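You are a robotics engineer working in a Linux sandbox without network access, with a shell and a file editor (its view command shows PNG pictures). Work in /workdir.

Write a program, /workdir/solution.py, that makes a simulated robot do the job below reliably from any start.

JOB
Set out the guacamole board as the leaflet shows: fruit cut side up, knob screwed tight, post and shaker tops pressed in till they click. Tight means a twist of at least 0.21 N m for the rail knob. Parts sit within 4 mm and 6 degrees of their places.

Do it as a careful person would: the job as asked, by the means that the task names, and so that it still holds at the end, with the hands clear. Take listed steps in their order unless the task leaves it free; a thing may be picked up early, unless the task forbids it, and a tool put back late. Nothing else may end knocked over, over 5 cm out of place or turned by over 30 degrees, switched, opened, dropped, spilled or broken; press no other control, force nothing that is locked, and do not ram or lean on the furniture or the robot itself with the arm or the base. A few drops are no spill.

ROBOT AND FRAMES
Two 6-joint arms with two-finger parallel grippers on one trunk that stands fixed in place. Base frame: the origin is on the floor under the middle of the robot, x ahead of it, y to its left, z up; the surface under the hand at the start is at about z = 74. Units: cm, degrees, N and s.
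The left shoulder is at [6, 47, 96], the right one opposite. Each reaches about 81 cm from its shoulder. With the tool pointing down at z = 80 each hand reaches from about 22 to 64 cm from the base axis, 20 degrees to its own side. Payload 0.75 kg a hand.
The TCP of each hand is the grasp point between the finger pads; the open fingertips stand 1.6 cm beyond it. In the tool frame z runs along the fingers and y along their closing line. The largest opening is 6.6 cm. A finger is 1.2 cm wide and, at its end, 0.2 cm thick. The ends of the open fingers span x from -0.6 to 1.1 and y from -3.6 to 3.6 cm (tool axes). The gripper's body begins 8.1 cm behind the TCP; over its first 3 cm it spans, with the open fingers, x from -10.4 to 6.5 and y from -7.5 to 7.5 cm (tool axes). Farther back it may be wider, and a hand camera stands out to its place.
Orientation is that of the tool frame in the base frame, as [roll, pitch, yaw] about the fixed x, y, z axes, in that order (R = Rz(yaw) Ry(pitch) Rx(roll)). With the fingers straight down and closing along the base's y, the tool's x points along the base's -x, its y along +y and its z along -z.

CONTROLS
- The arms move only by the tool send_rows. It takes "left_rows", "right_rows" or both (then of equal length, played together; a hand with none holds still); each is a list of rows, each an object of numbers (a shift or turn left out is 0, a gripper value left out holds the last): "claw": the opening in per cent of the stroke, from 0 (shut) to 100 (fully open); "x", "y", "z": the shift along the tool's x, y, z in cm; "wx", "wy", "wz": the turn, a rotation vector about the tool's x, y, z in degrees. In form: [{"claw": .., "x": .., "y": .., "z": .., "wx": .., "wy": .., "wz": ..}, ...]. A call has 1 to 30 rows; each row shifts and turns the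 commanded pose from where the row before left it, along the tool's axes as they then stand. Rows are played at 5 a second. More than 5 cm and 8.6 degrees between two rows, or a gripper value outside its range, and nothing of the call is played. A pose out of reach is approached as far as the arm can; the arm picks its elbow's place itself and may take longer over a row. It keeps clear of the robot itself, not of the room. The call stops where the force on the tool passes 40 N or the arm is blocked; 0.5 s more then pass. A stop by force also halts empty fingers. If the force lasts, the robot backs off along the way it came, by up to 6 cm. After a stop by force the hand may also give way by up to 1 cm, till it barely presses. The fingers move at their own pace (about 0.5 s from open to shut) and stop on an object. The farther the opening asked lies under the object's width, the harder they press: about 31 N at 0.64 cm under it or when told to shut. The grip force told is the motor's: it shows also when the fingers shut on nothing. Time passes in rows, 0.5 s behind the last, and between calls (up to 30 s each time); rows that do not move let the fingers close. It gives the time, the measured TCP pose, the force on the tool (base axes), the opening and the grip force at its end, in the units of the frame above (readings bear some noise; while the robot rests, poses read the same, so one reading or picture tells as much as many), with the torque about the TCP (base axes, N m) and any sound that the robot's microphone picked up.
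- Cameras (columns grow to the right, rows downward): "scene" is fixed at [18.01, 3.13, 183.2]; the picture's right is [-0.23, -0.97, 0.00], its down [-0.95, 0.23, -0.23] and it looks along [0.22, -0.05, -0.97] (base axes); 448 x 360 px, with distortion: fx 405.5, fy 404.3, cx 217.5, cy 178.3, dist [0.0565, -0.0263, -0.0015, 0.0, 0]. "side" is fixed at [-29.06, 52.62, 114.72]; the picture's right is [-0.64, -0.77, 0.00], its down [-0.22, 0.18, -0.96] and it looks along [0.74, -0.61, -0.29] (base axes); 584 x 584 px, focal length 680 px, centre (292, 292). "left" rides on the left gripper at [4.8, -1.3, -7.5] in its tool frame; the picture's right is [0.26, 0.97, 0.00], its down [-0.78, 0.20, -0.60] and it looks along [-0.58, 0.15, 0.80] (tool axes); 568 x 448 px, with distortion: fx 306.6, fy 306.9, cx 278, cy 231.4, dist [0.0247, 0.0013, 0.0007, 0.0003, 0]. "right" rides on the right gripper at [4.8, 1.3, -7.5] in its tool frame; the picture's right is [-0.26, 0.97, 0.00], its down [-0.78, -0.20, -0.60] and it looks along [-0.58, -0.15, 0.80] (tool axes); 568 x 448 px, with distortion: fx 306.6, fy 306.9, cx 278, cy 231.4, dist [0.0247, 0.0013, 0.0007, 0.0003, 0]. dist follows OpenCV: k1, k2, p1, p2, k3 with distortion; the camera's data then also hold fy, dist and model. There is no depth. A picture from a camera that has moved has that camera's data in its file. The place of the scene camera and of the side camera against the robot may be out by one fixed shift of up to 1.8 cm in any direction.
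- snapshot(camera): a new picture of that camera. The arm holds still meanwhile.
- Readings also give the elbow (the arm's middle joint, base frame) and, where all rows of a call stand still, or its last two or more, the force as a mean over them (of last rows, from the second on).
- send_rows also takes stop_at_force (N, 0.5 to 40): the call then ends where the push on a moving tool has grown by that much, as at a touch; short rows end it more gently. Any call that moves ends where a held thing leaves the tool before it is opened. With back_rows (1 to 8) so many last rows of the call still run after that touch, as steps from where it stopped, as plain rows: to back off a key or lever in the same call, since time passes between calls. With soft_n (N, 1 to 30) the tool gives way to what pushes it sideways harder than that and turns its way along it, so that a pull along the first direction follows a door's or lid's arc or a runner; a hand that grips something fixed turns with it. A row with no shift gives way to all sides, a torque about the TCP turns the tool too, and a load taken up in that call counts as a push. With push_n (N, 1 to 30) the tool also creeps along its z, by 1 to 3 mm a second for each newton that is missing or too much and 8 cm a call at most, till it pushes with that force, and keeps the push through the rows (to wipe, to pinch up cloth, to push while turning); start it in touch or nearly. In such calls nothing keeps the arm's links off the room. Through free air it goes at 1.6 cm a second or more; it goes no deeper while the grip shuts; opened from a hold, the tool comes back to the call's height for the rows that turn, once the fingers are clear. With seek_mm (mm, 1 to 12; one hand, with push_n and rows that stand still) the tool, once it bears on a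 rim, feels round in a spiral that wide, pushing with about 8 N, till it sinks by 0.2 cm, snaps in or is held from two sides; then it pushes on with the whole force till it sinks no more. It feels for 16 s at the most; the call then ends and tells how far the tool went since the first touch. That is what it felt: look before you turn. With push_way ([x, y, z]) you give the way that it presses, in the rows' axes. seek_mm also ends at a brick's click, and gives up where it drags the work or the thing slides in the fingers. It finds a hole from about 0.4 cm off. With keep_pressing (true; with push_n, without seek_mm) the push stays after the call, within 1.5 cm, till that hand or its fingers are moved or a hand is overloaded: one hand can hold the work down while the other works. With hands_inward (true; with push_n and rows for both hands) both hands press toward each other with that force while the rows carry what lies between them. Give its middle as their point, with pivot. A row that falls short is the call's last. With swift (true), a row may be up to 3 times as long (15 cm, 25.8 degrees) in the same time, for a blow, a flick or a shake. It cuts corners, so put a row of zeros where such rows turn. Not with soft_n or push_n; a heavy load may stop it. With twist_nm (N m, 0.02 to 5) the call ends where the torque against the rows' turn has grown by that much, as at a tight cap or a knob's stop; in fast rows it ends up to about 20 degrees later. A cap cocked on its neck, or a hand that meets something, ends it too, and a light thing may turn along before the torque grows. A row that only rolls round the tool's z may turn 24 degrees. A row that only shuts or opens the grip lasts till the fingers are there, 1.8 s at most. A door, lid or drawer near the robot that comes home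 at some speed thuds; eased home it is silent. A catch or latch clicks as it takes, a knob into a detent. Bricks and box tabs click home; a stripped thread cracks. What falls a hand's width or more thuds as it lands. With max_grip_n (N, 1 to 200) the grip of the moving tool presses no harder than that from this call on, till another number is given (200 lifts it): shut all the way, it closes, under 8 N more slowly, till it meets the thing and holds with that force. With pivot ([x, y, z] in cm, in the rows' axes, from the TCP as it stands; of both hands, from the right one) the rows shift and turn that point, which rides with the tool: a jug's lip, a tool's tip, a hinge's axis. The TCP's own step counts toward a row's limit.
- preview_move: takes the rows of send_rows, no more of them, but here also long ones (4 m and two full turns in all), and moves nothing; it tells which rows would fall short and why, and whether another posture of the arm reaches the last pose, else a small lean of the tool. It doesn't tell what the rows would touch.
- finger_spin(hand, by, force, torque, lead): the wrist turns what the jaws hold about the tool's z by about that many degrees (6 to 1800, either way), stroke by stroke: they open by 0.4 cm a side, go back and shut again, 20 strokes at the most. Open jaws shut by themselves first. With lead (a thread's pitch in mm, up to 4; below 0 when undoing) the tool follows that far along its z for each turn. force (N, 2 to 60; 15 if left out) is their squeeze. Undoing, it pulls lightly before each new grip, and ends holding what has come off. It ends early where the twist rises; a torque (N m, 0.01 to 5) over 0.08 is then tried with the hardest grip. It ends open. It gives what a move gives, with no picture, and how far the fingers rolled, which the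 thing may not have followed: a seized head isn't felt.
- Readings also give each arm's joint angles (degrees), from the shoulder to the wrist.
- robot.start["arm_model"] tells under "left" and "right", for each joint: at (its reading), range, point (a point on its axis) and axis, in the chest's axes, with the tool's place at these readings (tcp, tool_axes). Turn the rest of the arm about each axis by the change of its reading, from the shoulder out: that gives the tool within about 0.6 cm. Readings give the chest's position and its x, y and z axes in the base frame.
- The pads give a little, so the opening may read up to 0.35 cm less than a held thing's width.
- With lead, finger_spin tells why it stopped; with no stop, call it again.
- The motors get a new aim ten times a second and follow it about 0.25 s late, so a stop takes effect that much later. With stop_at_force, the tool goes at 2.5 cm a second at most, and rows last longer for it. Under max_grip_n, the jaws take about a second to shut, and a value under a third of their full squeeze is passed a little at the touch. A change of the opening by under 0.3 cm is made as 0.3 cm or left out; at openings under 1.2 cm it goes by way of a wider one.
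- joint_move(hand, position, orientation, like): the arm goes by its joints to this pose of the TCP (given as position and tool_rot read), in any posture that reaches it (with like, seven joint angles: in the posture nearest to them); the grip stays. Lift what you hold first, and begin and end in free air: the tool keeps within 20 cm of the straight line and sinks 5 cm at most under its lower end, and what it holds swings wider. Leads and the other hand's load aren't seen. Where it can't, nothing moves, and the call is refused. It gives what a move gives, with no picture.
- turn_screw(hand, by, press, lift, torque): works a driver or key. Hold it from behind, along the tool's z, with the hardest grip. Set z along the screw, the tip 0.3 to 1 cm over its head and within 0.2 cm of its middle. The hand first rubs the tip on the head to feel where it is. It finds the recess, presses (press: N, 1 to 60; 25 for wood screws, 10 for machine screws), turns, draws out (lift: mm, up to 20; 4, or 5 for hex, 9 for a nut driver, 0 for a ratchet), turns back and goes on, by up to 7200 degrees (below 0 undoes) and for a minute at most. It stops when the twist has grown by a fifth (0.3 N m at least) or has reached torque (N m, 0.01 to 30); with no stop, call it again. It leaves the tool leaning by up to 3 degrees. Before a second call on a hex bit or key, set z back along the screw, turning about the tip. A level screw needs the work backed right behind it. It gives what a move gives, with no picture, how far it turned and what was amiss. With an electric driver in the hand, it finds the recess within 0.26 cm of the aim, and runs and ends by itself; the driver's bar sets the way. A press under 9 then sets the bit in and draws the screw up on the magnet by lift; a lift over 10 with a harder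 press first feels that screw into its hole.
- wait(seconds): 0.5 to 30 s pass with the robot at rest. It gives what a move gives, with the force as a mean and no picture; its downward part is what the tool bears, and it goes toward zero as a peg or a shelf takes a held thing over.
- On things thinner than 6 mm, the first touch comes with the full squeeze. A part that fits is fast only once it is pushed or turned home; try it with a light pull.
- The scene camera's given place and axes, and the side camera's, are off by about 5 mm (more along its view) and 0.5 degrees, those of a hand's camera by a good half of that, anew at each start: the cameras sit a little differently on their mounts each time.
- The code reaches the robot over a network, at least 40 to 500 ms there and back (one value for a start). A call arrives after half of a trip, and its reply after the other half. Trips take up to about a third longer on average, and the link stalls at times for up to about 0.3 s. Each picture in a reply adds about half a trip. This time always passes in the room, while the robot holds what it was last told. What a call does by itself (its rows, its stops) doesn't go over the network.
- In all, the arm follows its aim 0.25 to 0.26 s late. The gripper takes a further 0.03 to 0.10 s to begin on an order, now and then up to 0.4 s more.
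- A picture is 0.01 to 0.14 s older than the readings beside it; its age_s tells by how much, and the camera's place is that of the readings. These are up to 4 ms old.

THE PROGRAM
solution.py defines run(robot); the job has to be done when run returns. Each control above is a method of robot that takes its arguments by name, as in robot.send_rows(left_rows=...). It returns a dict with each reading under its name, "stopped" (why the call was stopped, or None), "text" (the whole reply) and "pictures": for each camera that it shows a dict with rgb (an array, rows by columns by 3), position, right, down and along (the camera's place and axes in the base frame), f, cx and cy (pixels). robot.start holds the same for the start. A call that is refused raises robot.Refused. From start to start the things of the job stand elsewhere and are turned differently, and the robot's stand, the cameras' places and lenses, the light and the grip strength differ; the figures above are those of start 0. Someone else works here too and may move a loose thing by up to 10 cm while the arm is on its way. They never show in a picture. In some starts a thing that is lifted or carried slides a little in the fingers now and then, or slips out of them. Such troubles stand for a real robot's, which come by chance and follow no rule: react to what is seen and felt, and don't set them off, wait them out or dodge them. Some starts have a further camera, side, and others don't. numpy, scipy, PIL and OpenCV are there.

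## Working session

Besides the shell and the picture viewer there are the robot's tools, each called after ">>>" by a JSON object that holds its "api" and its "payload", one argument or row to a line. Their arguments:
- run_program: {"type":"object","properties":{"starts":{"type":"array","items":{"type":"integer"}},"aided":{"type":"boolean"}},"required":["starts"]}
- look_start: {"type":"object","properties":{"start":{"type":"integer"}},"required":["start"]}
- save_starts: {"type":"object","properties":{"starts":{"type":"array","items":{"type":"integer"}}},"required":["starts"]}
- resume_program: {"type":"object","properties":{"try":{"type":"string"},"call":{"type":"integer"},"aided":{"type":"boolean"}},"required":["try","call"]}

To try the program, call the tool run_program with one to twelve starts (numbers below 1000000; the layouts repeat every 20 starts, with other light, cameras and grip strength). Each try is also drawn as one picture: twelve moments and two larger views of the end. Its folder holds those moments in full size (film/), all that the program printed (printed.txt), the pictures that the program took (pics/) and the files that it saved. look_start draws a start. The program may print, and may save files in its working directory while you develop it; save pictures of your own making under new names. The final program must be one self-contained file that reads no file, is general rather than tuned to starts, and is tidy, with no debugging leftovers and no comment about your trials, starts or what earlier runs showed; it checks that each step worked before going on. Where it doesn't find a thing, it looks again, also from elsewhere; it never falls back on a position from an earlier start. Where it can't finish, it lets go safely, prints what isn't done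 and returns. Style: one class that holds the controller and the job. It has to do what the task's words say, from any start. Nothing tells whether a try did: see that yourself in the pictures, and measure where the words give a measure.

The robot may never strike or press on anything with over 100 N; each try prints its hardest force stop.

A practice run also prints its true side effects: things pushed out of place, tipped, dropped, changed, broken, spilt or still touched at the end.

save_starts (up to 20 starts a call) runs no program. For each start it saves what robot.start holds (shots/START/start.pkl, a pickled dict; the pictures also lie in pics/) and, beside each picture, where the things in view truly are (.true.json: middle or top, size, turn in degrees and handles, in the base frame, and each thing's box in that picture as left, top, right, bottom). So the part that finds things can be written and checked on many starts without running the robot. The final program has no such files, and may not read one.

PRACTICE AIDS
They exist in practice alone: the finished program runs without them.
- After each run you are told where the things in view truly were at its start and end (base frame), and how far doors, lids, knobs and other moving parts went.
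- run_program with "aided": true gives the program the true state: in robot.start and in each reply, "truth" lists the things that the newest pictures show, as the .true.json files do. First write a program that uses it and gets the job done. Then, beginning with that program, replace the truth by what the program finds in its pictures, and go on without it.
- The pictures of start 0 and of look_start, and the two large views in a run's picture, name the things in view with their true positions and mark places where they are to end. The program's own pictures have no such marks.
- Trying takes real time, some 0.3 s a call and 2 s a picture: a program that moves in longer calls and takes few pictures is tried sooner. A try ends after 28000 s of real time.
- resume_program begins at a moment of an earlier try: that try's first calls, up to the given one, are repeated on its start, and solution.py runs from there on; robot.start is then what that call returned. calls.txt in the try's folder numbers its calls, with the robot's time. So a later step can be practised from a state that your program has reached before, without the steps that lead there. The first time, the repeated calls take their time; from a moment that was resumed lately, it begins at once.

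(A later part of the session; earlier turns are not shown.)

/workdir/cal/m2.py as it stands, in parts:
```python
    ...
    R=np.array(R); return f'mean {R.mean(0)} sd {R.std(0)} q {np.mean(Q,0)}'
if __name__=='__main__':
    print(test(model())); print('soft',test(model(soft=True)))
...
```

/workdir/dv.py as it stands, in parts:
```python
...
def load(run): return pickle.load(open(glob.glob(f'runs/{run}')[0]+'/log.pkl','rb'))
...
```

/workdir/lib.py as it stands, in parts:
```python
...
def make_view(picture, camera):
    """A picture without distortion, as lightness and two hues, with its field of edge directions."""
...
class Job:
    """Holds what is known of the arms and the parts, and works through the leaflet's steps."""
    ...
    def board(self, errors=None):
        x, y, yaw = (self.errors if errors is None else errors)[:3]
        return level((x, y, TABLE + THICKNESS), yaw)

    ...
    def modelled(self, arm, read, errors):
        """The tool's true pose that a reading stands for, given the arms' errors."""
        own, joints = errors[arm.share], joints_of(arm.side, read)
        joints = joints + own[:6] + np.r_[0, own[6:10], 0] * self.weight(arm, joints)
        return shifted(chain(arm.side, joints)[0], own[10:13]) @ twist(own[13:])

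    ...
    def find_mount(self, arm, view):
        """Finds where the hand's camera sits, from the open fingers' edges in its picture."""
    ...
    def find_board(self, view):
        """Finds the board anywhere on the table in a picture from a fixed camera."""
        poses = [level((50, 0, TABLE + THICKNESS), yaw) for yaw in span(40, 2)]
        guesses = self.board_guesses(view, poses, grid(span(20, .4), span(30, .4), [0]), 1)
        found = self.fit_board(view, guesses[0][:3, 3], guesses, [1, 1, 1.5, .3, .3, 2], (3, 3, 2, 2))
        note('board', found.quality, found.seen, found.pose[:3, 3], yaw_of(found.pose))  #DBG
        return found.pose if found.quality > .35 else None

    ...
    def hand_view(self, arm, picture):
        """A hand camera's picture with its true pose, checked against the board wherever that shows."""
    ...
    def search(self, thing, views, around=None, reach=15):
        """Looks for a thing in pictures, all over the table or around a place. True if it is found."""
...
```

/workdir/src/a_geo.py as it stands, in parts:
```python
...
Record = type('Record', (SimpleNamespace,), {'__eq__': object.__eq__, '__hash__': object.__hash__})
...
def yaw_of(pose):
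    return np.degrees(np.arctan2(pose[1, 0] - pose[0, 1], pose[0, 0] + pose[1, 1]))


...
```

>>> {"api": "run_program", "payload": {
  "starts": [200,202,207,208,209,213,216,219,201,203,205,206]
}}

```text
start 200: the program ran to its end; ended at 1040 s after 620 calls; force stops 0; side effects: none; picture: runs/023_start200/film.png
truly, at the start (base frame, cm): guacamole board middle [49.4, -8.3, 75.2], turned -92.0 degrees; cup rail middle [30.2, -8.5, 74.6], turned -90.0 degrees; onion cup middle [54.7, -35.2, 77.1], turned -90.0 degrees; tomato cup middle [45.8, 17.9, 77.1], turned -90.0 degrees; cilantro cup middle [38.2, 18.0, 77.1], turned -90.0 degrees; chili cup middle [57.0, -44.7, 77.1], turned -139.0 degrees; stone mortar middle [56.2, 31.0, 77.3], turned -145.0 degrees; stone pestle middle [47.2, -47.2, 78.0], turned -90.0 degrees; halved avocado middle [39.1, 27.9, 75.9], turned 90.0 degrees; halved lime middle [37.8, -33.3, 75.8], turned 3.0 degrees; halved avocado middle [31.7, 28.0, 75.9], turned 90.0 degrees; halved lime middle [33.8, -44.6, 75.8], turned -90.0 degrees; salt pot middle [48.6, -33.4, 76.6], turned 65.0 degrees; pepper pot middle [49.3, -40.2, 76.6], turned 6.0 degrees; rail post middle [62.0, 14.9, 76.9], turned 73.0 degrees; rail knob middle [29.6, 19.8, 76.3], turned -124.0 degrees
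truly, at the end (base frame, cm): guacamole board middle [49.1, -8.4, 75.2], turned -93.0 degrees; cup rail middle [56.9, -8.8, 79.2], turned 88.0 degrees; onion cup middle [57.2, 2.1, 78.9], turned -127.0 degrees; tomato cup middle [57.0, -4.1, 78.9], turned -32.0 degrees; cilantro cup middle [56.7, -13.5, 78.9], turned -99.0 degrees; chili cup middle [56.5, -19.6, 78.9], turned -99.0 degrees; stone mortar middle [44.9, -8.2, 78.2], turned -91.0 degrees; stone pestle middle [50.4, -14.9, 78.8], turned -110.0 degrees; halved avocado middle [41.5, 3.1, 76.7], turned 87.0 degrees; halved lime middle [40.4, -16.9, 76.7], turned 7.0 degrees; halved avocado middle [48.8, 2.8, 76.7], turned 89.0 degrees; halved lime middle [40.3, -22.8, 76.7], turned 35.0 degrees; salt pot middle [46.4, -18.3, 77.4], turned 113.0 degrees; pepper pot middle [46.3, -23.3, 77.4], turned 63.0 degrees; rail post middle [56.9, -8.8, 78.2], turned -3.0 degrees; rail knob middle [56.9, -8.8, 81.6], turned -177.0 degrees
The board is set out.

start 202: the program ran to its end; ended at 1336 s after 819 calls; force stops 0; side effects: none; picture: runs/023_start202/film.png
truly, at the start (base frame, cm): guacamole board middle [54.5, -4.1, 75.2], turned -89.0 degrees; cup rail middle [35.4, -5.2, 74.6], turned -99.0 degrees; onion cup middle [58.9, -30.4, 77.1], turned -92.0 degrees; tomato cup middle [52.4, 23.0, 77.1], turned -70.0 degrees; cilantro cup middle [45.1, 23.8, 77.1], turned -86.0 degrees; chili cup middle [73.2, -31.6, 76.6], turned 10.0 degrees; stone mortar middle [63.5, 38.7, 77.3], turned 92.0 degrees; stone pestle middle [51.1, -42.2, 78.0], turned -92.0 degrees; halved avocado middle [45.1, 33.8, 75.9], turned 94.0 degrees; halved lime middle [38.0, -30.4, 75.8],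 turned -92.0 degrees; halved avocado middle [37.8, 33.2, 75.9], turned 94.0 degrees; halved lime middle [34.8, -40.8, 75.9], turned 160.0 degrees; salt pot middle [51.7, -34.5, 76.6], turned -137.0 degrees; pepper pot middle [44.3, -36.8, 76.6], turned 132.0 degrees; rail post middle [60.4, 22.2, 77.4], turned 32.0 degrees; rail knob middle [35.7, 20.4, 76.3], turned -117.0 degrees
truly, at the end (base frame, cm): guacamole board middle [54.5, -4.1, 75.2], turned -89.0 degrees; cup rail middle [62.3, -3.9, 79.2], turned -89.0 degrees; onion cup middle [62.2, 7.0, 78.9], turned -23.0 degrees; tomato cup middle [62.3, 0.8, 78.9], turned -5.0 degrees; cilantro cup middle [62.4, -8.6, 78.9], turned -123.0 degrees; chili cup middle [62.5, -14.8, 78.9], turned 46.0 degrees; stone mortar middle [50.3, -4.1, 78.2], turned 31.0 degrees; stone pestle middle [56.3, -10.4, 78.8], turned -46.0 degrees; halved avocado middle [53.7, 7.1, 76.7], turned 89.0 degrees; halved lime middle [46.5, -19.0, 76.7], turned 6.0 degrees; halved avocado middle [46.5, 7.0, 76.7], turned 91.0 degrees; halved lime middle [46.5, -13.1, 76.7], turned -135.0 degrees; salt pot middle [52.4, -14.1, 77.4], turned -90.0 degrees; pepper pot middle [52.5, -19.1, 77.4], turned -180.0 degrees; rail post middle [62.3, -3.9, 78.2], turned 0.0 degrees; rail knob middle [62.3, -3.9, 81.6], turned -161.0 degrees
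Trying again: the post slipped out of the fingers.
The board is set out.

start 207: the program ran to its end; ended at 1254 s after 662 calls; force stops 0; side effects: none; picture: runs/023_start207/film.png
truly, at the start (base frame, cm): guacamole board middle [52.9, -2.2, 75.2], turned -90.0 degrees; cup rail middle [34.4, -5.1, 74.6], turned -89.0 degrees; onion cup middle [67.4, -31.5, 76.6], turned -171.0 degrees; tomato cup middle [51.1, 25.2, 77.1], turned -87.0 degrees; cilantro cup middle [44.0, 24.2, 77.1], turned -30.0 degrees; chili cup middle [57.8, -32.8, 77.1], turned 173.0 degrees; stone mortar middle [57.6, 38.3, 77.4], turned -80.0 degrees; stone pestle middle [52.2, -42.2, 78.0], turned -90.0 degrees; halved avocado middle [43.9, 34.8, 75.9], turned 93.0 degrees; halved lime middle [38.8, -30.8, 75.8], turned -90.0 degrees; halved avocado middle [36.5, 34.5, 75.9], turned 93.0 degrees; halved lime middle [38.2, -42.2, 75.8], turned 108.0 degrees; salt pot middle [51.3, -27.1, 76.6], turned 47.0 degrees; pepper pot middle [58.5, -41.2, 76.6], turned -7.0 degrees; rail post middle [67.7, 21.2, 76.9], turned 129.0 degrees; rail knob middle [35.4, 21.6, 76.3], turned -119.0 degrees
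truly, at the end (base frame, cm): guacamole board middle [52.8, -2.2, 75.2], turned -90.0 degrees; cup rail middle [60.6, -2.3, 79.2], turned -90.0 degrees; onion cup middle [60.5, 8.6, 78.9], turned -122.0 degrees; tomato cup middle [60.5, 2.4, 78.9], turned 163.0 degrees; cilantro cup middle [60.6, -7.0, 78.9], turned -87.0 degrees; chili cup middle [60.6, -13.2, 78.9], turned -153.0 degrees; stone mortar middle [48.5, -2.1, 78.2], turned 150.0 degrees; stone pestle middle [54.3, -8.7, 78.8], turned -50.0 degrees; halved avocado middle [52.1, 9.2, 76.7], turned 90.0 degrees; halved lime middle [44.6, -16.8, 76.7], turned 10.0 degrees; halved avocado middle [44.9, 9.1, 76.7], turned 90.0 degrees; halved lime middle [44.5, -10.9, 76.7], turned 129.0 degrees; salt pot middle [50.5, -12.3, 77.4], turned 81.0 degrees; pepper pot middle [50.4, -17.3, 77.4], turned 41.0 degrees; rail post middle [60.6, -2.3, 78.2], turned 87.0 degrees; rail knob middle [60.6, -2.3, 81.6], turned 107.0 degrees
The board is set out.

start 208: the program ran to its end; ended at 996 s after 628 calls; force stops 0; side effects: none; picture: runs/023_start208/film.png
truly, at the start (base frame, cm): guacamole board middle [48.8, -8.8, 75.2], turned -88.0 degrees; cup rail middle [30.6, -8.1, 74.6], turned -89.0 degrees; onion cup middle [53.2, -34.4, 77.1], turned -88.0 degrees; tomato cup middle [47.6, 19.0, 77.1], turned -106.0 degrees; cilantro cup middle [39.3, 16.8, 77.1], turned -91.0 degrees; chili cup middle [53.5, -42.2, 77.1], turned -88.0 degrees; stone mortar middle [53.3, 29.0, 77.4], turned 11.0 degrees; stone pestle middle [46.2, -46.7, 78.0], turned -88.0 degrees; halved avocado middle [40.4, 26.7, 75.9], turned 89.0 degrees; halved lime middle [32.4, -35.9, 75.8],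 turned -88.0 degrees; halved avocado middle [33.0, 26.9, 75.9], turned 89.0 degrees; halved lime middle [32.7, -44.7, 75.8], turned -88.0 degrees; salt pot middle [47.4, -32.9, 76.6], turned 32.0 degrees; pepper pot middle [46.2, -40.3, 76.6], turned -88.0 degrees; rail post middle [62.7, 17.3, 76.9], turned 129.0 degrees; rail knob middle [32.5, 15.6, 76.3], turned -169.0 degrees
truly, at the end (base frame, cm): guacamole board middle [48.7, -8.8, 75.2], turned -88.0 degrees; cup rail middle [56.5, -8.6, 79.2], turned -87.0 degrees; onion cup middle [55.9, 2.3, 78.9], turned 14.0 degrees; tomato cup middle [56.2, -3.9, 78.9], turned -60.0 degrees; cilantro cup middle [56.7, -13.3, 78.9], turned -87.0 degrees; chili cup middle [56.9, -19.5, 78.9], turned -44.0 degrees; stone mortar middle [44.4, -8.9, 78.2], turned 33.0 degrees; stone pestle middle [50.4, -15.2, 78.8], turned -108.0 degrees; halved avocado middle [47.7, 2.3, 76.7], turned 90.0 degrees; halved lime middle [41.0, -23.8, 76.7], turned 22.0 degrees; halved avocado middle [40.3, 2.1, 76.7], turned 93.0 degrees; halved lime middle [40.8, -17.8, 76.7], turned -59.0 degrees; salt pot middle [46.8, -18.9, 77.4], turned 73.0 degrees; pepper pot middle [46.9, -23.9, 77.4], turned -75.0 degrees; rail post middle [56.5, -8.6, 78.2], turned 90.0 degrees; rail knob middle [56.5, -8.6, 81.6], turned 153.0 degrees
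Trying again: the knob slipped out of the fingers.
Trying again: the pepper pot slipped out of the fingers.
The board is set out.

start 209: the program ran to its end; ended at 1030 s after 615 calls; force stops 0; side effects: none; picture: runs/023_start209/film.png
truly, at the start (base frame, cm): guacamole board middle [48.1, -7.2, 75.2], turned -89.0 degrees; cup rail middle [29.7, -8.2, 74.6], turned -92.0 degrees; onion cup middle [63.7, -34.2, 76.6], turned 45.0 degrees; tomato cup middle [48.8, 22.1, 77.1], turned 11.0 degrees; cilantro cup middle [40.2, 17.8, 77.1], turned -90.0 degrees; chili cup middle [53.3, -38.9, 77.1], turned -76.0 degrees; stone mortar middle [54.4, 36.6, 77.1], turned 114.0 degrees; stone pestle middle [38.1, -43.7, 78.0], turned 151.0 degrees; halved avocado middle [41.0, 27.8, 75.9], turned 90.0 degrees; halved lime middle [32.2, -35.6, 75.8], turned -92.0 degrees; halved avocado middle [33.6, 27.8, 75.9], turned 90.0 degrees; halved lime middle [31.9, -44.4, 75.8], turned -92.0 degrees; salt pot middle [45.8, -34.7, 76.6], turned -92.0 degrees; pepper pot middle [45.6, -41.1, 76.6], turned -92.0 degrees; rail post middle [62.8, 21.6, 76.9], turned -5.0 degrees; rail knob middle [32.9, 15.9, 76.3], turned -126.0 degrees
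truly, at the end (base frame, cm): guacamole board middle [47.7, -7.4, 75.2], turned -90.0 degrees; cup rail middle [55.5, -7.4, 79.2], turned 91.0 degrees; onion cup middle [55.4, 3.5, 78.9], turned 118.0 degrees; tomato cup middle [55.5, -2.6, 78.9], turned -79.0 degrees; cilantro cup middle [55.5, -12.1, 78.9], turned -102.0 degrees; chili cup middle [55.7, -18.2, 78.9], turned -34.0 degrees; stone mortar middle [43.4, -7.3, 78.2], turned 30.0 degrees; stone pestle middle [49.3, -13.9, 78.8], turned 129.0 degrees; halved avocado middle [47.0, 4.0, 76.7], turned 90.0 degrees; halved lime middle [39.4, -22.2, 76.7], turned 19.0 degrees; halved avocado middle [39.9, 3.9, 76.7], turned 90.0 degrees; halved lime middle [39.5, -16.2, 76.7], turned 9.0 degrees; salt pot middle [45.5, -17.5, 77.4], turned -53.0 degrees; pepper pot middle [45.5, -22.5, 77.4], turned -28.0 degrees; rail post middle [55.5, -7.4, 78.2], turned -88.0 degrees; rail knob middle [55.5, -7.4, 81.6], turned -177.0 degrees
The board is set out.

start 213: the program ran to its end; ended at 1233 s after 644 calls; force stops 0; side effects: none; picture: runs/023_start213/film.png
truly, at the start (base frame, cm): guacamole board middle [49.7, -7.4, 75.2], turned -92.0 degrees; cup rail middle [31.8, -9.3, 74.6], turned 89.0 degrees; onion cup middle [64.3, -41.1, 76.6], turned -17.0 degrees; tomato cup middle [46.1, 20.6, 77.1], turned 158.0 degrees; cilantro cup middle [38.1, 16.3, 77.1], turned 128.0 degrees; chili cup middle [53.9, -44.0, 77.1], turned -93.0 degrees; stone mortar middle [48.7, 30.8, 77.4], turned 168.0 degrees; stone pestle middle [46.1, -47.7, 78.0], turned -93.0 degrees; halved avocado middle [38.6, 27.9, 75.9], turned 89.0 degrees; halved lime middle [33.4, -35.6, 75.8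], turned -93.0 degrees; halved avocado middle [31.2, 28.1, 75.9], turned 89.0 degrees; halved lime middle [30.0, -43.8, 75.9], turned -168.0 degrees; salt pot middle [47.0, -35.0, 76.6], turned -93.0 degrees; pepper pot middle [46.7, -41.3, 76.6], turned -93.0 degrees; rail post middle [61.0, 17.0, 76.9], turned 62.0 degrees; rail knob middle [28.1, 20.1, 76.3], turned 103.0 degrees
truly, at the end (base frame, cm): guacamole board middle [49.5, -7.5, 75.2], turned -92.0 degrees; cup rail middle [57.4, -7.8, 79.2], turned 87.0 degrees; onion cup middle [57.8, 3.1, 78.9], turned -21.0 degrees; tomato cup middle [57.6, -3.1, 78.9], turned -153.0 degrees; cilantro cup middle [57.2, -12.5, 78.9], turned 132.0 degrees; chili cup middle [56.8, -18.7, 78.9], turned -46.0 degrees; stone mortar middle [45.4, -7.4, 78.2], turned -91.0 degrees; stone pestle middle [50.8, -14.0, 78.8], turned -117.0 degrees; halved avocado middle [42.2, 4.1, 76.7], turned 86.0 degrees; halved lime middle [40.9, -16.0, 76.7], turned -25.0 degrees; halved avocado middle [49.4, 3.8, 76.7], turned 87.0 degrees; halved lime middle [40.8, -21.8, 76.7], turned -41.0 degrees; salt pot middle [46.9, -17.4, 77.4], turned -36.0 degrees; pepper pot middle [46.8, -22.4, 77.4], turned -36.0 degrees; rail post middle [57.3, -7.8, 78.2], turned -1.0 degrees; rail knob middle [57.3, -7.8, 81.6], turned 46.0 degrees
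Trying again: the salt pot slipped out of the fingers.
The board is set out.

start 216: the program ran to its end; ended at 1124 s after 638 calls; force stops 0; side effects: none; picture: runs/023_start216/film.png
truly, at the start (base frame, cm): guacamole board middle [48.3, -7.8, 75.2], turned -93.0 degrees; cup rail middle [29.7, -8.0, 74.6], turned -93.0 degrees; onion cup middle [71.6, -34.7, 76.6], turned 107.0 degrees; tomato cup middle [46.8, 18.5, 77.1], turned -87.0 degrees; cilantro cup middle [39.2, 18.1, 77.1], turned -87.0 degrees; chili cup middle [62.0, -43.6, 76.6], turned -123.0 degrees; stone mortar middle [53.2, 30.5, 77.4], turned -60.0 degrees; stone pestle middle [47.2, -47.2, 78.0], turned -90.0 degrees; halved avocado middle [39.9, 30.2, 75.9], turned 78.0 degrees; halved lime middle [33.8, -35.8, 75.8], turned -90.0 degrees; halved avocado middle [32.1, 27.8, 75.9], turned 93.0 degrees; halved lime middle [34.6, -47.1, 75.8], turned -75.0 degrees; salt pot middle [52.4, -33.9, 76.6], turned -54.0 degrees; pepper pot middle [47.4, -40.8, 76.6], turned -90.0 degrees; rail post middle [62.2, 17.0, 76.9], turned -137.0 degrees; rail knob middle [29.7, 20.6, 76.3], turned 80.0 degrees
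truly, at the end (base frame, cm): guacamole board middle [48.2, -7.8, 75.2], turned -93.0 degrees; cup rail middle [55.9, -8.2, 79.2], turned 87.0 degrees; onion cup middle [56.4, 2.7, 78.9], turned 152.0 degrees; tomato cup middle [56.2, -3.5, 78.9], turned 173.0 degrees; cilantro cup middle [55.7, -12.9, 78.9], turned -97.0 degrees; chili cup middle [55.4, -19.0, 78.9], turned -76.0 degrees; stone mortar middle [44.0, -7.6, 78.2], turned 29.0 degrees; stone pestle middle [49.4, -14.3, 78.8], turned -113.0 degrees; halved avocado middle [48.0, 3.2, 76.8], turned 87.0 degrees; halved lime middle [39.6, -16.2, 76.7], turned -87.0 degrees; halved avocado middle [40.7, 3.7, 76.7], turned 88.0 degrees; halved lime middle [39.2, -22.0, 76.7], turned 55.0 degrees; salt pot middle [45.4, -17.7, 77.4], turned 1.0 degrees; pepper pot middle [45.2, -22.7, 77.4], turned -33.0 degrees; rail post middle [55.9, -8.2, 78.2], turned 177.0 degrees; rail knob middle [55.9, -8.2, 81.6], turned 7.0 degrees
Trying again: the cilantro cup is not seen where it was.
The board is set out.

start 219: the program ran to its end; ended at 1327 s after 770 calls; force stops 0; side effects: none; picture: runs/023_start219/film.png
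truly, at the start (base frame, cm): guacamole board middle [54.7, -9.2, 75.2], turned -86.0 degrees; cup rail middle [35.1, -7.0, 74.6], turned -96.0 degrees; onion cup middle [58.6, -35.4, 77.1], turned -90.0 degrees; tomato cup middle [51.8, 15.6, 77.1], turned -54.0 degrees; cilantro cup middle [45.2, 17.8, 77.1], turned -90.0 degrees; chili cup middle [71.9, -39.1, 76.6], turned 178.0 degrees; stone mortar middle [60.8, 31.8, 77.4], turned 128.0 degrees; stone pestle middle [54.6, -46.0, 78.0], turned -55.0 degrees; halved avocado middle [46.0, 27.8, 75.9], turned 90.0 degrees; halved lime middle [37.7, -36.0, 75.8], turned -90.0 degrees; halved avocado middle [38.6, 27.8, 75.9], turned 90.0 degrees; halved lime middle [35.3, -48.9, 75.8], turned 0.0 degrees; salt pot middle [52.9, -34.3, 76.6], turned -149.0 degrees; pepper pot middle [52.7, -40.0, 76.6], turned -6.0 degrees; rail post middle [69.3, 18.6, 76.2], turned 105.0 degrees; rail knob middle [38.0, 17.8, 76.3], turned -90.0 degrees
truly, at the end (base frame, cm): guacamole board middle [54.4, -9.3, 75.2], turned -87.0 degrees; cup rail middle [62.2, -8.8, 79.2], turned -86.0 degrees; onion cup middle [61.4, 2.1, 78.9], turned 1.0 degrees; tomato cup middle [61.9, -4.1, 78.9], turned -114.0 degrees; cilantro cup middle [62.6, -13.5, 78.9], turned -114.0 degrees; chili cup middle [63.0, -19.7, 78.9], turned -142.0 degrees; stone mortar middle [50.2, -9.6, 78.2], turned 154.0 degrees; stone pestle middle [56.4, -15.6, 78.8], turned -75.0 degrees; halved avocado middle [52.9, 2.1, 76.7], turned 92.0 degrees; halved lime middle [47.1, -24.6, 76.7], turned -159.0 degrees; halved avocado middle [45.6, 1.4, 76.7], turned 95.0 degrees; halved lime middle [46.8, -18.6, 76.7], turned 84.0 degrees; salt pot middle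 [52.8, -19.4, 77.4], turned -128.0 degrees; pepper pot middle [53.2, -24.4, 77.4], turned 48.0 degrees; rail post middle [62.2, -8.8, 78.2], turned 92.0 degrees; rail knob middle [62.2, -8.8, 81.6], turned -154.0 degrees
Trying again: the rail stands otherwise than planned.
Trying again: the tomato cup has turned too far in the fingers.
The board is set out.

start 201: the program ran to its end; ended at 973 s after 562 calls; force stops 0; side effects: none; picture: runs/023_start201/film.png
truly, at the start (base frame, cm): guacamole board middle [42.9, -4.0, 75.2], turned -86.0 degrees; cup rail middle [24.6, -5.0, 74.6], turned -90.0 degrees; onion cup middle [49.7, -30.2, 77.1], turned -90.0 degrees; tomato cup middle [42.7, 23.5, 77.1], turned -96.0 degrees; cilantro cup middle [34.6, 25.4, 77.1], turned -91.0 degrees; chili cup middle [62.0, -31.3, 76.6], turned -15.0 degrees; stone mortar middle [47.5, 39.2, 77.4], turned 116.0 degrees; stone pestle middle [42.2, -42.2, 78.0], turned -90.0 degrees; halved avocado middle [35.6, 35.3, 75.9], turned 89.0 degrees; halved lime middle [28.8, -30.8, 75.8], turned -90.0 degrees; halved avocado middle [28.2, 35.5, 75.9], turned 89.0 degrees; halved lime middle [28.5, -43.7, 75.8], turned 78.0 degrees; salt pot middle [42.4, -29.4, 76.6], turned -90.0 degrees; pepper pot middle [42.4, -35.8, 76.6], turned -90.0 degrees; rail post middle [51.3, 28.3, 77.4], turned 131.0 degrees; rail knob middle [26.4, 24.4, 76.3], turned 114.0 degrees
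truly, at the end (base frame, cm): guacamole board middle [42.6, -3.8, 75.2], turned -85.0 degrees; cup rail middle [50.4, -3.2, 79.2], turned 95.0 degrees; onion cup middle [49.5, 7.7, 78.9], turned -127.0 degrees; tomato cup middle [50.1, 1.4, 78.9], turned -81.0 degrees; cilantro cup middle [50.9, -7.9, 78.9], turned -29.0 degrees; chili cup middle [51.3, -14.1, 78.9], turned 27.0 degrees; stone mortar middle [38.4, -4.1, 78.2], turned 36.0 degrees; stone pestle middle [44.7, -10.1, 78.8], turned -117.0 degrees; halved avocado middle [33.8, 6.8, 76.7], turned 95.0 degrees; halved lime middle [35.7, -19.0, 76.7], turned 4.0 degrees; halved avocado middle [41.0, 7.3, 76.7], turned 95.0 degrees; halved lime middle [35.2, -13.4, 76.7], turned 162.0 degrees; salt pot middle [41.2, -14.0, 77.4], turned -47.0 degrees; pepper pot middle [41.6, -19.0, 77.4], turned -45.0 degrees; rail post middle [50.4, -3.2, 78.2], turned 4.0 degrees; rail knob middle [50.4, -3.2, 81.6], turned -172.0 degrees
The board is set out.

start 203: the program ran to its end; ended at 1045 s after 644 calls; force stops 0; side effects: none; picture: runs/023_start203/film.png
truly, at the start (base frame, cm): guacamole board middle [48.1, -4.8, 75.2], turned -89.0 degrees; cup rail middle [30.8, -4.9, 74.6], turned -90.0 degrees; onion cup middle [65.5, -39.6, 76.6], turned 0.0 degrees; tomato cup middle [47.4, 22.8, 77.1], turned -88.0 degrees; cilantro cup middle [39.8, 22.5, 77.1], turned -88.0 degrees; chili cup middle [65.1, -31.1, 76.6], turned -157.0 degrees; stone mortar middle [51.2, 32.6, 77.4], turned -88.0 degrees; stone pestle middle [47.2, -42.2, 78.0], turned -90.0 degrees; halved avocado middle [40.2, 32.5, 75.9], turned 92.0 degrees; halved lime middle [33.8, -30.8, 75.8], turned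 -90.0 degrees; halved avocado middle [32.8, 32.2, 75.9], turned 92.0 degrees; halved lime middle [31.6, -38.5, 75.8], turned -2.0 degrees; salt pot middle [47.4, -29.4, 76.6], turned -90.0 degrees; pepper pot middle [47.4, -35.8, 76.6], turned -90.0 degrees; rail post middle [63.1, 29.4, 75.2], turned -102.0 degrees; rail knob middle [31.4, 23.0, 76.3], turned 165.0 degrees
truly, at the end (base frame, cm): guacamole board middle [48.0, -4.9, 75.2], turned -90.0 degrees; cup rail middle [55.9, -4.8, 79.2], turned 91.0 degrees; onion cup middle [55.7, 6.0, 78.9], turned 67.0 degrees; tomato cup middle [55.8, -0.2, 78.9], turned 177.0 degrees; cilantro cup middle [55.9, -9.5, 78.9], turned -104.0 degrees; chili cup middle [56.1, -15.7, 78.9], turned -123.0 degrees; stone mortar middle [43.8, -4.8, 78.2], turned 150.0 degrees; stone pestle middle [49.7, -11.3, 78.8], turned -118.0 degrees; halved avocado middle [47.2, 6.2, 76.7], turned 90.0 degrees; halved lime middle [39.9, -13.7, 76.7], turned -128.0 degrees; halved avocado middle [39.9, 6.1, 76.8], turned 91.0 degrees; halved lime middle [39.8, -19.7, 76.7], turned 105.0 degrees; salt pot middle [45.9, -14.9, 77.4], turned -60.0 degrees; pepper pot middle [45.9, -19.9, 77.4], turned -33.0 degrees; rail post middle [55.8, -4.8, 78.2], turned -90.0 degrees; rail knob middle [55.8, -4.8, 81.6], turned 27.0 degrees
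The board is set out.

start 205: the program ran to its end; ended at 1617 s after 897 calls; force stops 0; side effects: none; picture: runs/023_start205/film.png
truly, at the start (base frame, cm): guacamole board middle [49.1, -9.0, 75.2], turned -95.0 degrees; cup rail middle [29.7, -12.2, 74.6], turned -92.0 degrees; onion cup middle [55.4, -32.5, 77.1], turned 44.0 degrees; tomato cup middle [46.4, 19.4, 77.1], turned -93.0 degrees; cilantro cup middle [38.8, 19.9, 77.1], turned -93.0 degrees; chili cup middle [68.3, -44.8, 76.6], turned -9.0 degrees; stone mortar middle [53.9, 30.8, 77.4], turned -111.0 degrees; stone pestle middle [47.2, -47.2, 78.0], turned -90.0 degrees; halved avocado middle [40.2, 29.7, 75.9], turned 87.0 degrees; halved lime middle [32.4, -34.3, 75.8], turned 149.0 degrees; halved avocado middle [32.8, 30.2, 75.9], turned 87.0 degrees; halved lime middle [35.3, -46.6, 75.8], turned 164.0 degrees; salt pot middle [47.4, -34.4, 76.6], turned -90.0 degrees; pepper pot middle [47.4, -40.8, 76.6], turned -90.0 degrees; rail post middle [55.9, 19.1, 77.4], turned 94.0 degrees; rail knob middle [31.3, 18.7, 76.3], turned -27.0 degrees
truly, at the end (base frame, cm): guacamole board middle [49.0, -9.0, 75.2], turned -95.0 degrees; cup rail middle [56.8, -9.7, 79.2], turned 86.0 degrees; onion cup middle [57.7, 1.2, 78.9], turned 12.0 degrees; tomato cup middle [57.2, -5.0, 78.9], turned -37.0 degrees; cilantro cup middle [56.4, -14.3, 78.9], turned -108.0 degrees; chili cup middle [56.0, -20.5, 78.9], turned 41.0 degrees; stone mortar middle [44.8, -8.7, 78.2], turned 144.0 degrees; stone pestle middle [50.0, -15.6, 78.8], turned -110.0 degrees; halved avocado middle [42.0, 2.9, 76.7], turned 86.0 degrees; halved lime middle [39.8, -23.1, 76.7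], turned 175.0 degrees; halved avocado middle [49.3, 2.2, 76.7], turned 83.0 degrees; halved lime middle [40.3, -17.2, 76.7], turned -175.0 degrees; salt pot middle [46.0, -18.9, 77.4], turned -38.0 degrees; pepper pot middle [47.4, -40.8, 76.6], turned -90.0 degrees; rail post middle [56.8, -9.7, 78.2], turned -4.0 degrees; rail knob middle [56.8, -9.7, 81.6], turned -103.0 degrees
Trying again: the knob slipped out of the fingers.
Trying again: the onion cup slipped out of the fingers.
Not done: pepper pot, shaker top.

start 206: the program ran to its end; ended at 1227 s after 773 calls; force stops 0; side effects: none; picture: runs/023_start206/film.png
truly, at the start (base frame, cm): guacamole board middle [54.2, -3.7, 75.2], turned -88.0 degrees; cup rail middle [35.8, -0.7, 74.6], turned -89.0 degrees; onion cup middle [59.7, -30.2, 77.1], turned -90.0 degrees; tomato cup middle [52.3, 20.9, 77.1], turned -12.0 degrees; cilantro cup middle [44.2, 22.2, 77.1], turned -87.0 degrees; chili cup middle [73.6, -37.0, 76.6], turned 15.0 degrees; stone mortar middle [56.7, 39.8, 77.3], turned -63.0 degrees; stone pestle middle [55.4, -41.7, 78.0], turned 40.0 degrees; halved avocado middle [44.5, 32.2, 75.9], turned 93.0 degrees; halved lime middle [38.8, -30.8, 75.8], turned -90.0 degrees; halved avocado middle [34.8, 31.1, 75.9], turned -88.0 degrees; halved lime middle [38.5, -43.8, 75.8], turned -54.0 degrees; salt pot middle [52.4, -29.4, 76.6], turned -90.0 degrees; pepper pot middle [54.0, -34.6, 76.6], turned 69.0 degrees; rail post middle [66.4, 25.2, 76.9], turned 9.0 degrees; rail knob middle [37.0, 21.9, 76.3], turned -87.0 degrees
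truly, at the end (base frame, cm): guacamole board middle [54.0, -3.7, 75.2], turned -88.0 degrees; cup rail middle [61.7, -3.5, 79.2], turned -88.0 degrees; onion cup middle [61.4, 7.4, 78.9], turned -31.0 degrees; tomato cup middle [61.6, 1.2, 78.9], turned -100.0 degrees; cilantro cup middle [61.9, -8.2, 78.9], turned -114.0 degrees; chili cup middle [62.0, -14.3, 78.9], turned 63.0 degrees; stone mortar middle [49.7, -3.8, 78.2], turned 152.0 degrees; stone pestle middle [55.7, -10.1, 78.8], turned 81.0 degrees; halved avocado middle [45.7, 7.3, 76.7], turned 94.0 degrees; halved lime middle [46.2, -18.7, 76.7], turned 14.0 degrees; halved avocado middle [52.8, 7.6, 76.7], turned 91.0 degrees; halved lime middle [46.0, -12.8, 76.7], turned -24.0 degrees; salt pot middle [52.0, -13.8, 77.4], turned -96.0 degrees; pepper pot middle [52.3, -18.7, 77.4], turned 122.0 degrees; rail post middle [61.8, -3.5, 78.2], turned -88.0 degrees; rail knob middle [61.8, -3.5, 81.6], turned 153.0 degrees
The board is set out.
```

View /workdir/runs/023_start205/film.png

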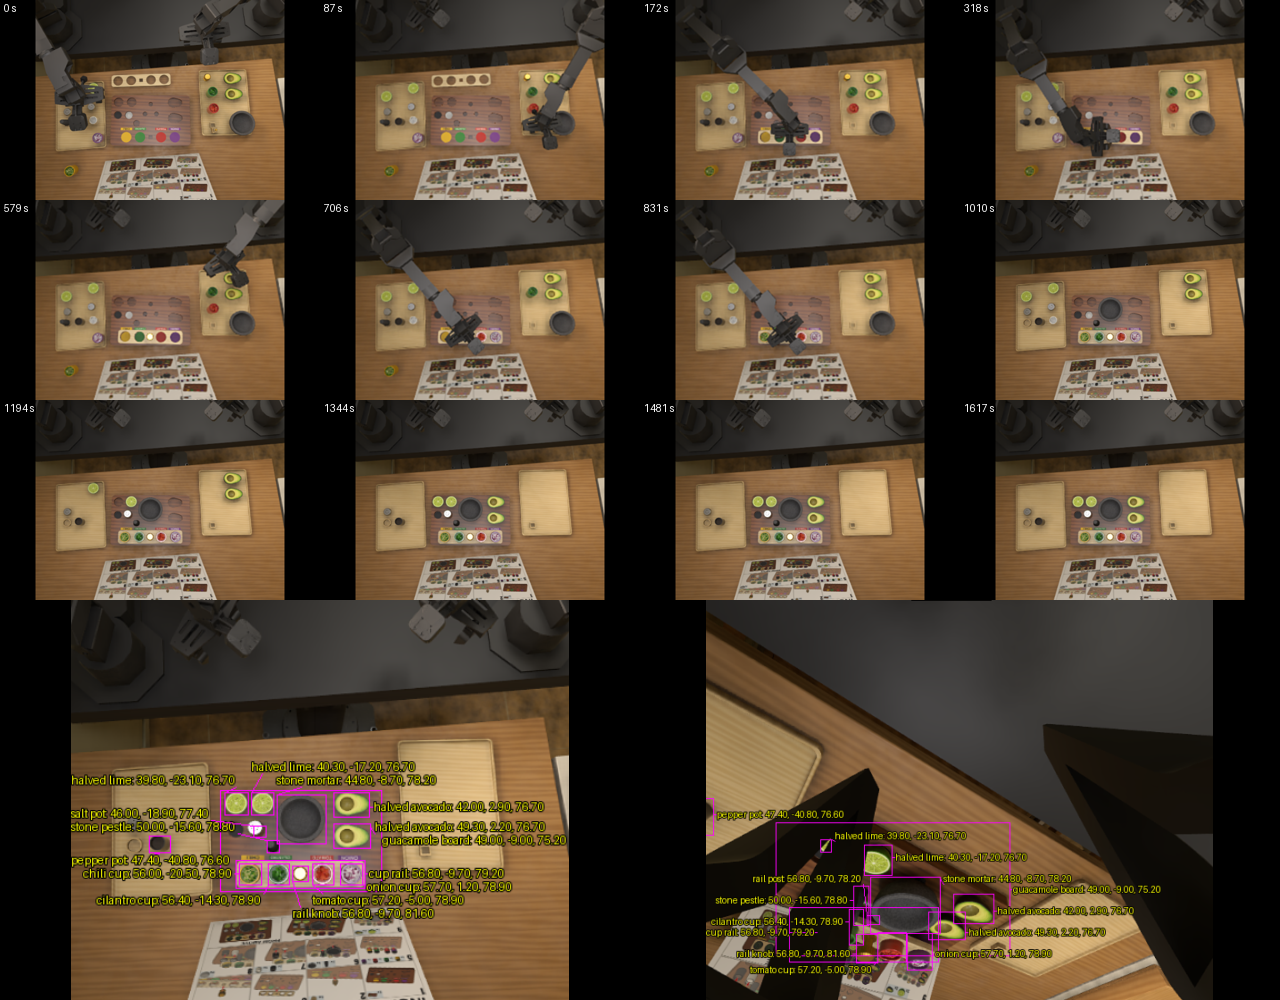

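```bash
cd /workdir; ls runs/023_start205; ls runs/023_start205/pics | wc -l; ls runs/023_start205/pics | head -70 | tr '\n' ' '; ls runs/023_start205/pics | tail -20| tr '\n' ' '; head -20 runs/023_start205/calls.txt | cut -c1-250; cat cal/f4.py; cat cal/h1.py
```

```text
calls.txt
film
film.png
pics
printed.txt
solution.py
634
000_left.json 000_left.png 000_right.json 000_right.png 000_scene.json 000_scene.png 000_side.json 000_side.png 006_scene.json 006_scene.png 008_right.json 008_right.png 011_right.json 011_right.png 013_right.json 013_right.png 016_right.json 016_right.png 018_right.json 018_right.png 020_right.json 020_right.png 023_right.json 023_right.png 027_left.json 027_left.png 030_left.json 030_left.png 032_left.json 032_left.png 035_left.json 035_left.png 037_left.json 037_left.png 039_left.json 039_left.png 042_left.json 042_left.png 045_scene.json 045_scene.png 047_left.json 047_left.png 051_left.json 051_left.png 056_left.json 056_left.png 062_left.json 062_left.png 066_right.json 066_right.png 068_right.json 068_right.png 072_right.json 072_right.png 078_right.json 078_right.png 084_right.json 084_right.png 087_scene.json 087_scene.png 089_right.json 089_right.png 092_right.json 092_right.png 097_right.json 097_right.png 104_right.json 104_right.png 108_right.json 108_right.png 926_left.json 926_left.png 928_scene.json 928_scene.png 930_left.json 930_left.png 932_left.json 932_left.png 935_right.json 935_right.png 937_right.json 937_right.png 939_right.json 939_right.png 941_right.json 941_right.png 943_right.json 943_right.png 945_right.json 945_right.png 1 1.1 s joint_move
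2 3.5 s send_rows
3 4.5 s joint_move
4 7.1 s send_rows
5 7.4 s snapshot
6 10.9 s send_rows
7 11.1 s snapshot
8 14.1 s send_rows
9 14.4 s snapshot
10 17.8 s send_rows
11 18.0 s snapshot
12 20.0 s send_rows
13 20.3 s snapshot
14 22.2 s send_rows
15 22.4 s snapshot
16 24.8 s send_rows
17 25.1 s snapshot
18 26.8 s send_rows
19 27.1 s snapshot
20 30.1 s send_rows
from dv import *
import time
for run in sys.argv[1:]:
    j,V,T=surveyed(run)
    for t in j.things: t.pose=None
    out=[]; t0=time.time(); lib._LOG.out=open('/dev/null','w')
    for t in j.things:
        j.search(t,V)
        if t.pose is None: out.append(f'{t.name}:NONE {j.last and round(j.last[0].merit,2)}'); continue
        if t.shape in (TRAY,LEAFLET): out.append(f'{t.name[:3]}{j.last[0].merit:.2f}'); continue
        d=min(norm(x['centre']-middle_of(t.shape,t.pose)) for x in T if t.name in x['name'] or 'top' in t.name)
        out.append(f"{t.name[:3]}{j.last[0].merit:.2f}"+(f' OFF{d:.1f}' if d>.8 and t.shape is not TOP else ''))
    print(run,round(time.time()-t0),' '.join(out).replace('0.','.'),flush=True)
from dv import *
import time
lib._LOG.out=open('/dev/null','w')
for a in sys.argv[1:]:
    name,r=a.split('@'); run,c=r.split(':'); j,V,T=hunted(run,int(c)); th=[t for t in j.things if name in t.name and t.pose is None][0]
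    t0=time.time(); j.search(th,V,np.r_[th.lost_at[:2],76],16); out=''
    for f in j.last[:4]:
        t=min([t for t in T if name in t['name']],key=lambda t:norm(t['centre']-middle_of(th.shape,f.pose)))
        out+=f" | {f.merit:.2f} q{f.quality:.2f} l{f.like:.2f} off{norm(t['centre']-middle_of(th.shape,f.pose)):.1f} t{tilt_of(f.pose):.0f}/{t['tilt']}"
    print(a,round(time.time()-t0),out.replace('0.','.'),flush=True)
```

```bash
cd /workdir && cat dv.py; cat py; cat runs/023_start205/pics/008_right.json; ls runs/023_start205/pics/*.png | xargs -n1 basename | sed 's/.png//' | tail -150 | tr '\n' ' '
```

```text
import sys,pickle,glob; sys.path.insert(0,'/workdir')
from lib import *
import lib
from PIL import Image
def tile(ims,cols,out='tmp/a.png'):
    H=max(i.shape[0] for i in ims);W=max(i.shape[1] for i in ims); rows=(len(ims)+cols-1)//cols
    o=np.zeros((rows*H,cols*W,3),'u1')
    for k,i in enumerate(ims): o[k//cols*H:k//cols*H+i.shape[0],k%cols*W:k%cols*W+i.shape[1]]=i
    Image.fromarray(o).save(out)
def base(v,sc=1,gamma=.7): return cv2.resize((255*(np.clip(v.rgb-12,0,255)/255.)**gamma).astype('u1'),None,fx=sc,fy=sc,interpolation=cv2.INTER_CUBIC if sc>=1 else cv2.INTER_AREA)
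def dots(im,uv,sc=1,col=(0,255,255)):
    for p in uv:
        x,y=np.round((np.clip(p,-99,9999)+0.5)*sc-0.5).astype(int)
        if 0<=x<im.shape[1] and 0<=y<im.shape[0]: im[y:y+(2 if sc>2 else 1),x:x+(2 if sc>2 else 1)]=col
    return im
def label(im,t,flip=True):
    im=np.ascontiguousarray(im[::-1,::-1] if flip else im); cv2.putText(im,str(t),(3,13),0,.45,(255,255,0)); return im
def load(run): return pickle.load(open(glob.glob(f'runs/{run}')[0]+'/log.pkl','rb'))
def view_of(e):
    v=make_view({**e['picture'],'rgb':cv2.imdecode(e['picture']['png'],1)},e['side'])
    if e['mount'] is not None:
        v.pose=e['mount']
        for f in finger_cuts(e['width']):
            for c in range(len(f)-1): blot(v.free,v,f[c:c+2].reshape(-1,3),4)
    v.pose=e['pose']; v.e=e; v.side=e['side']; v.anchored=e['anchored']; return v
def survey(k):
    L=load(f'{"006" if k<4 else "011" if k<12 else "012"}_start{k}'); E=L['views']
    if len(E)>15: E=E[:7]+E[13:20]+E[-1:]
    return E
def truth_of(k):
    T={}
    import json
    for f in sorted(glob.glob(f'/workdir/shots/{k}/pics/*.true.json')):
        d=json.load(open(f)); d=d['things'] if isinstance(d,dict) else d
        for t in d: T[(t['name'],tuple(t['centre']))]=t
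    return list(T.values())
def crop(v,c,half,size=200):
    """virtual upright camera looking at c"""
    eye=v.pose[:3,3]; z=unit(c-eye); x=unit(np.cross(z,UP)); y=np.cross(z,x); f=size/2*norm(c-eye)/half
    K=np.array([[f,0,size/2],[0,f,size/2],[0,0,1]]); R=np.c_[x,y,z]
    H=v.lens@v.pose[:3,:3].T@R@inv(K)
    im=cv2.warpPerspective(base(v),H,(size,size),flags=cv2.WARP_INVERSE_MAP|cv2.INTER_CUBIC)
    return im,Record(lens=K,pose=pose_of(eye,R))
def visible(v,c,r):
    P=c+r*np.r_[np.eye(3),-np.eye(3)]
    return (sample(v.free,pixels(v,P),0)>0).all()
def truth_list(E):
    T={(t['name'],tuple(np.round(np.array(t['centre'])/2))):t for e in E[:14] for t in (e['truth'] or [])}
    T=list(T.values()); b=[t for t in T if t['name']=='guacamole board'][0]
    return T,b
_cache={}
def layout(k):
    """views moved into the true frame (via the board), truth list"""
    if k not in _cache:
        E=survey(k); T,b=truth_list(E); V=[view_of(e) for e in E]; last=E[13]['board']
        B=level((*b['centre'][:2],76.35),np.clip(yaw_of(last),b['yaw']+89.7,b['yaw']+90.3))
        j=object.__new__(Job)
        for v in V:
            if v.anchored==False:
                a=Record(side=v.side,held=None,share=slice(3,22) if v.side=='left' else slice(22,41)); v.pose=B@inv(last)@j.modelled(a,v.e['read'],E[13]['errors'])@v.e['mount']
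            else: v.pose=B@inv(v.e['board'])@v.pose
        _cache.clear(); _cache[k]=V,T,B
    return _cache[k]

def offline(V,B):
    j=object.__new__(Job); j.things=[Record(name=n,shape=s,paint=p,pose=None,done=False,bad_sightings=[],lost_at=None) for n,s,p in THINGS]; j.wood={}; j.arms=[]
    j.errors=np.r_[B[:2,3],yaw_of(B)]
    return j

def planjob(k):
    P,B,err=pickle.load(open(f'cal/lay{k}.pkl','rb'))
    j=Job(Record(start=pickle.load(open('shots/0/start.pkl','rb')))); j.errors=err.copy(); j.errors[:3]=*B[:2,3],yaw_of(B)
    for t,p in zip(j.things,P):
        t.pose=p if p is None or tilt_of(p)>10 else level(p[:3,3],yaw_of(p))
    j.rail_home=P[3]
    return j
def lean_yaw(T): return round(float(np.degrees(np.arcsin(-T[2,0])))), round(float(np.degrees(np.arctan2(-T[0,1],T[1,1]))))

def surveyed(run):
    """job, survey views, truth (in the job's frame) of a run"""
    E=load(run)['views']; V=[view_of(e) for e in E[:15]]
    sc=[v for v in V if v.side=='scene'][0]; B=sc.e['board']; j=offline(V,B)
    last=[e for e in E[:15] if e['side']!='scene'][-1]
    for v in V:
        if v.side=='scene': continue
        if v.anchored: v.pose=B@inv(v.e['board'])@v.pose
        else:
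            a=Record(side=v.side,held=None,share=slice(3,22) if v.side=='left' else slice(22,41)); v.pose=j.modelled(a,v.e['read'],last['errors'])@v.e['mount']
    for t,d in zip(j.things,sc.e['things']): t.pose=d['pose']
    T,b=truth_list(E); off=np.r_[B[:2,3]-b['centre'][:2],0]
    return j,V,[{**t,'centre':np.array(t['centre'])+off} for t in T]

def hunted(run,call,n=4):
    """job and the views of the search that was made at this call"""
    E=[e for e in load(run.replace('.','_start'))['views'] if e['call']<=call][-n:]; j=offline(None,E[-1]['board'])
    for t,d in zip(j.things,E[-1]['things']): t.pose,t.lost_at=d['pose'],d['lost_at']
    T={(t['name'],tuple(np.round(np.array(t['centre'])/2))):t for e in E for t in (e['truth'] or [])}
    return j,[view_of(e) for e in E],list(T.values())
#!/bin/sh
cd /workdir; rm -f tmp/a.png; PYTHONPATH=/workdir:$PYTHONPATH exec python "$@"
{"position": [25.09, -17.41, 99.69], "right": [-0.1756, 0.9845, 0.0002], "down": [0.7918, 0.1412, 0.5942], "along": [0.585, 0.1044, -0.8043], "f": 306.6, "cx": 278.0, "cy": 231.4, "fy": 306.9, "dist": [0.0247, 0.0013, 0.0007, 0.0003, 0], "model": "radial", "age_s": 0.048}596_scene 598_right 600_right 602_right 604_right 606_right 608_right 610_right 613_left 615_left 617_left 619_left 621_left 623_left 625_scene 627_right 629_right 631_right 633_right 635_right 637_right 639_right 642_left 644_left 646_left 648_left 650_left 652_left 654_left 656_scene 657_scene 659_right 661_right 665_right 670_right 675_right 677_scene 679_right 681_right 684_right 689_right 692_right 694_scene 696_right 698_right 702_right 706_right 709_right 711_scene 713_left 715_left 719_left 721_left 730_left 732_left 738_left 741_left 743_scene 745_left 748_left 752_left 754_left 762_left 765_left 767_left 769_left 771_left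 773_left 776_right 778_right 780_right 782_right 784_right 786_right 789_scene 791_right 793_right 795_right 797_right 799_right 801_right 803_right 806_left 808_left 810_left 812_left 814_left 816_left 818_scene 820_right 822_right 824_right 826_right 828_right 830_right 832_right 835_left 837_left 839_left 841_left 843_left 845_left 847_left 849_scene 851_left 853_left 856_right 858_right 860_right 862_right 864_right 866_right 868_scene 870_right 872_right 874_right 876_right 878_right 880_right 882_right 885_left 887_left 889_left 891_left 893_left 895_left 897_scene 899_right 901_right 903_right 905_right 907_right 909_right 911_right 914_left 916_left 918_left 920_left 922_left 924_left 926_left 928_scene 930_left 932_left 935_right 937_right 939_right 941_right 943_right 945_right 
```

```bash
cd /workdir && cat > rp.py <<'EOF'
"""offline replay of the survey of an unaided (final build) run from its pics"""
from dv import *
import json,os
def pic(run,name):
    d=json.load(open(f'runs/{run}/pics/{name}.json')); d['rgb']=np.array(Image.open(f'runs/{run}/pics/{name}.png').convert('RGB')); return d
def names(run): return sorted(os.path.basename(f)[:-4] for f in glob.glob(f'runs/{run}/pics/*.png'))
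def replay(run):
    st=pickle.load(open('shots/0/start.pkl','rb')); j=Job(Record(start=st))
    N=[n for n in names(run) if not n.startswith('000')]
    for a in j.arms:
        if not j.find_mount(a,make_view(pic(run,'000_'+a.side),a.side)): j.find_mount(a,make_view(pic(run,N.pop(0)),a.side))
    sc=make_view(pic(run,N[0]),'scene'); board=j.find_board(sc); j.errors[:3]=*board[:2,3],yaw_of(board)
    V=[]
    for n in N[1:]:
        if 'scene' in n: break
        V.append(j.hand_view(j.arms['right' in n],pic(run,n)))
    for v in V: v.pose=j.board()@inv(v.board)@v.pose if v.anchored else j.modelled(v.arm,v.read,j.errors)@v.arm.mount
    j.scene_pose=sc.pose=j.board()@inv(board)@sc.pose
    return j,V+[sc]
if __name__=='__main__':
    j,V=replay(sys.argv[1])
    for t in j.things: j.search(t,V)
EOF
./py rp.py 023_start205 2>&1 | grep -v innov | cut -c1-170
```

```text
[0 0s] mount left 0.93 [-0.14  0.03  0.19]
[0 0s] mount right 0.98 [-0.12  0.05  0.36]
[0 0s] board 0.83 1.00 [48.7  -7.94 77.14] -4.93
[0 0s]   view right True q 0.92 seen 0.80 sup 583.67 True
[0 0s]   view right True q 0.90 seen 0.92 sup 668.28 True
[0 0s]   view right True q 0.86 seen 0.15 sup 109.23 False
[0 0s]   view right False q 0.59 seen 0.02 sup 12.91 False
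[0 0s]   view right True q 0.82 seen 0.07 sup 48.99 False
[0 0s]   view right True q 0.94 seen 0.13 sup 98.17 False
[0 0s]   view right True q 0.96 seen 0.30 sup 218.91 False
[0 0s]   view left True q 0.93 seen 0.70 sup 508.08 True
[0 0s]   view left True q 0.92 seen 0.81 sup 604.26 False
[0 0s]   view left False q 0.71 seen 0.04 sup 27.13 False
[0 0s]   view left False q 0.74 seen 0.01 sup 5.92 False
[0 0s]   view left True q 0.84 seen 0.03 sup 19.28 False
[0 0s]   view left True q 0.89 seen 0.09 sup 64.93 False
[0 0s]   view left True q 0.91 seen 0.23 sup 159.20 False
[0 0s] search leaflet [(0.88, 0.98), (0.88, 0.98), (0.72, 0.97)] [65.83 -9.53 74.39]
[0 0s] search tray [(0.7, 0.99), (0.69, 0.99), (0.47, 0.97)] [ 43.86 -41.14  74.14]
[0 0s] search tray [(0.69, 0.99), (0.47, 0.97), (0.43, 0.98)] [43.2  26.02 74.19]
[0 0s] search rail [(0.9, 0.99), (0.7, 0.75), (0.52, 0.99)] [ 29.8  -12.09  74.04]
[0 0s] search mortar [(0.81, 0.82), (0.8, 0.86), (0.76, 0.86)] [53.93 30.78 74.53]
[0 0s] search onion cup [(0.4, 0.21), (0.38, 0.22), (0.24, 0.27)] [ 55.4  -32.46  74.57]
[0 0s] search tomato cup [(0.84, 0.72), (0.31, 0.51), (0.2, 0.1)] [46.48 19.44 74.62]
[0 0s] search cilantro cup [(0.83, 0.76), (0.38, 0.42), (0.18, 0.4)] [38.92 19.97 74.61]
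[0 0s] search lime [(0.88, 0.53), (0.84, 0.53), (0.66, 0.44)] [ 35.33 -46.55  74.49]
[0 0s] search lime [(0.84, 0.53), (0.67, 0.4), (0.66, 0.44)] [ 32.45 -34.25  74.5 ]
[0 0s] search avocado [(0.84, 0.73), (0.84, 0.66), (0.81, 0.71)] [40.29 29.85 74.79]
[0 0s] search avocado [(0.84, 0.66), (0.74, 0.65), (0.66, 0.67)] [32.87 30.29 74.89]
[0 0s] search chili cup [(0.86, 0.4), (0.38, 0.4), (0.23, 0.28)] [ 68.46 -44.93  73.77]
[0 0s] search knob [(0.83, 0.69), (0.28, 0.29), (0.24, 0.42)] [31.43 18.77 74.54]
[0 0s] search pestle [(0.59, 0.27), (0.3, 0.38), (0.14, 0.21)] [ 47.21 -47.2   74.47]
[0 0s] search pepper pot [(0.58, 0.5), (0.54, 0.5), (0.47, 0.39)] [57.28 27.66 76.07]
[0 0s] search salt pot [(0.49, 0.26), (0.48, 0.5), (0.48, 0.5)] [ 47.42 -34.37  74.51]
[0 0s] search shaker top [(0.52, 0.27), (0.48, 0.59), (0.45, 0.24)] [ 40.82 -35.76  74.38]
[0 0s] search shaker top [(0.65, 0.73), (0.65, 0.75), (0.56, 0.52)] [66.52  8.81 74.  ]
[0 0s] search post [(0.65, 0.67), (0.65, 0.67), (0.28, 0.38)] [55.97 19.19 74.56]
```

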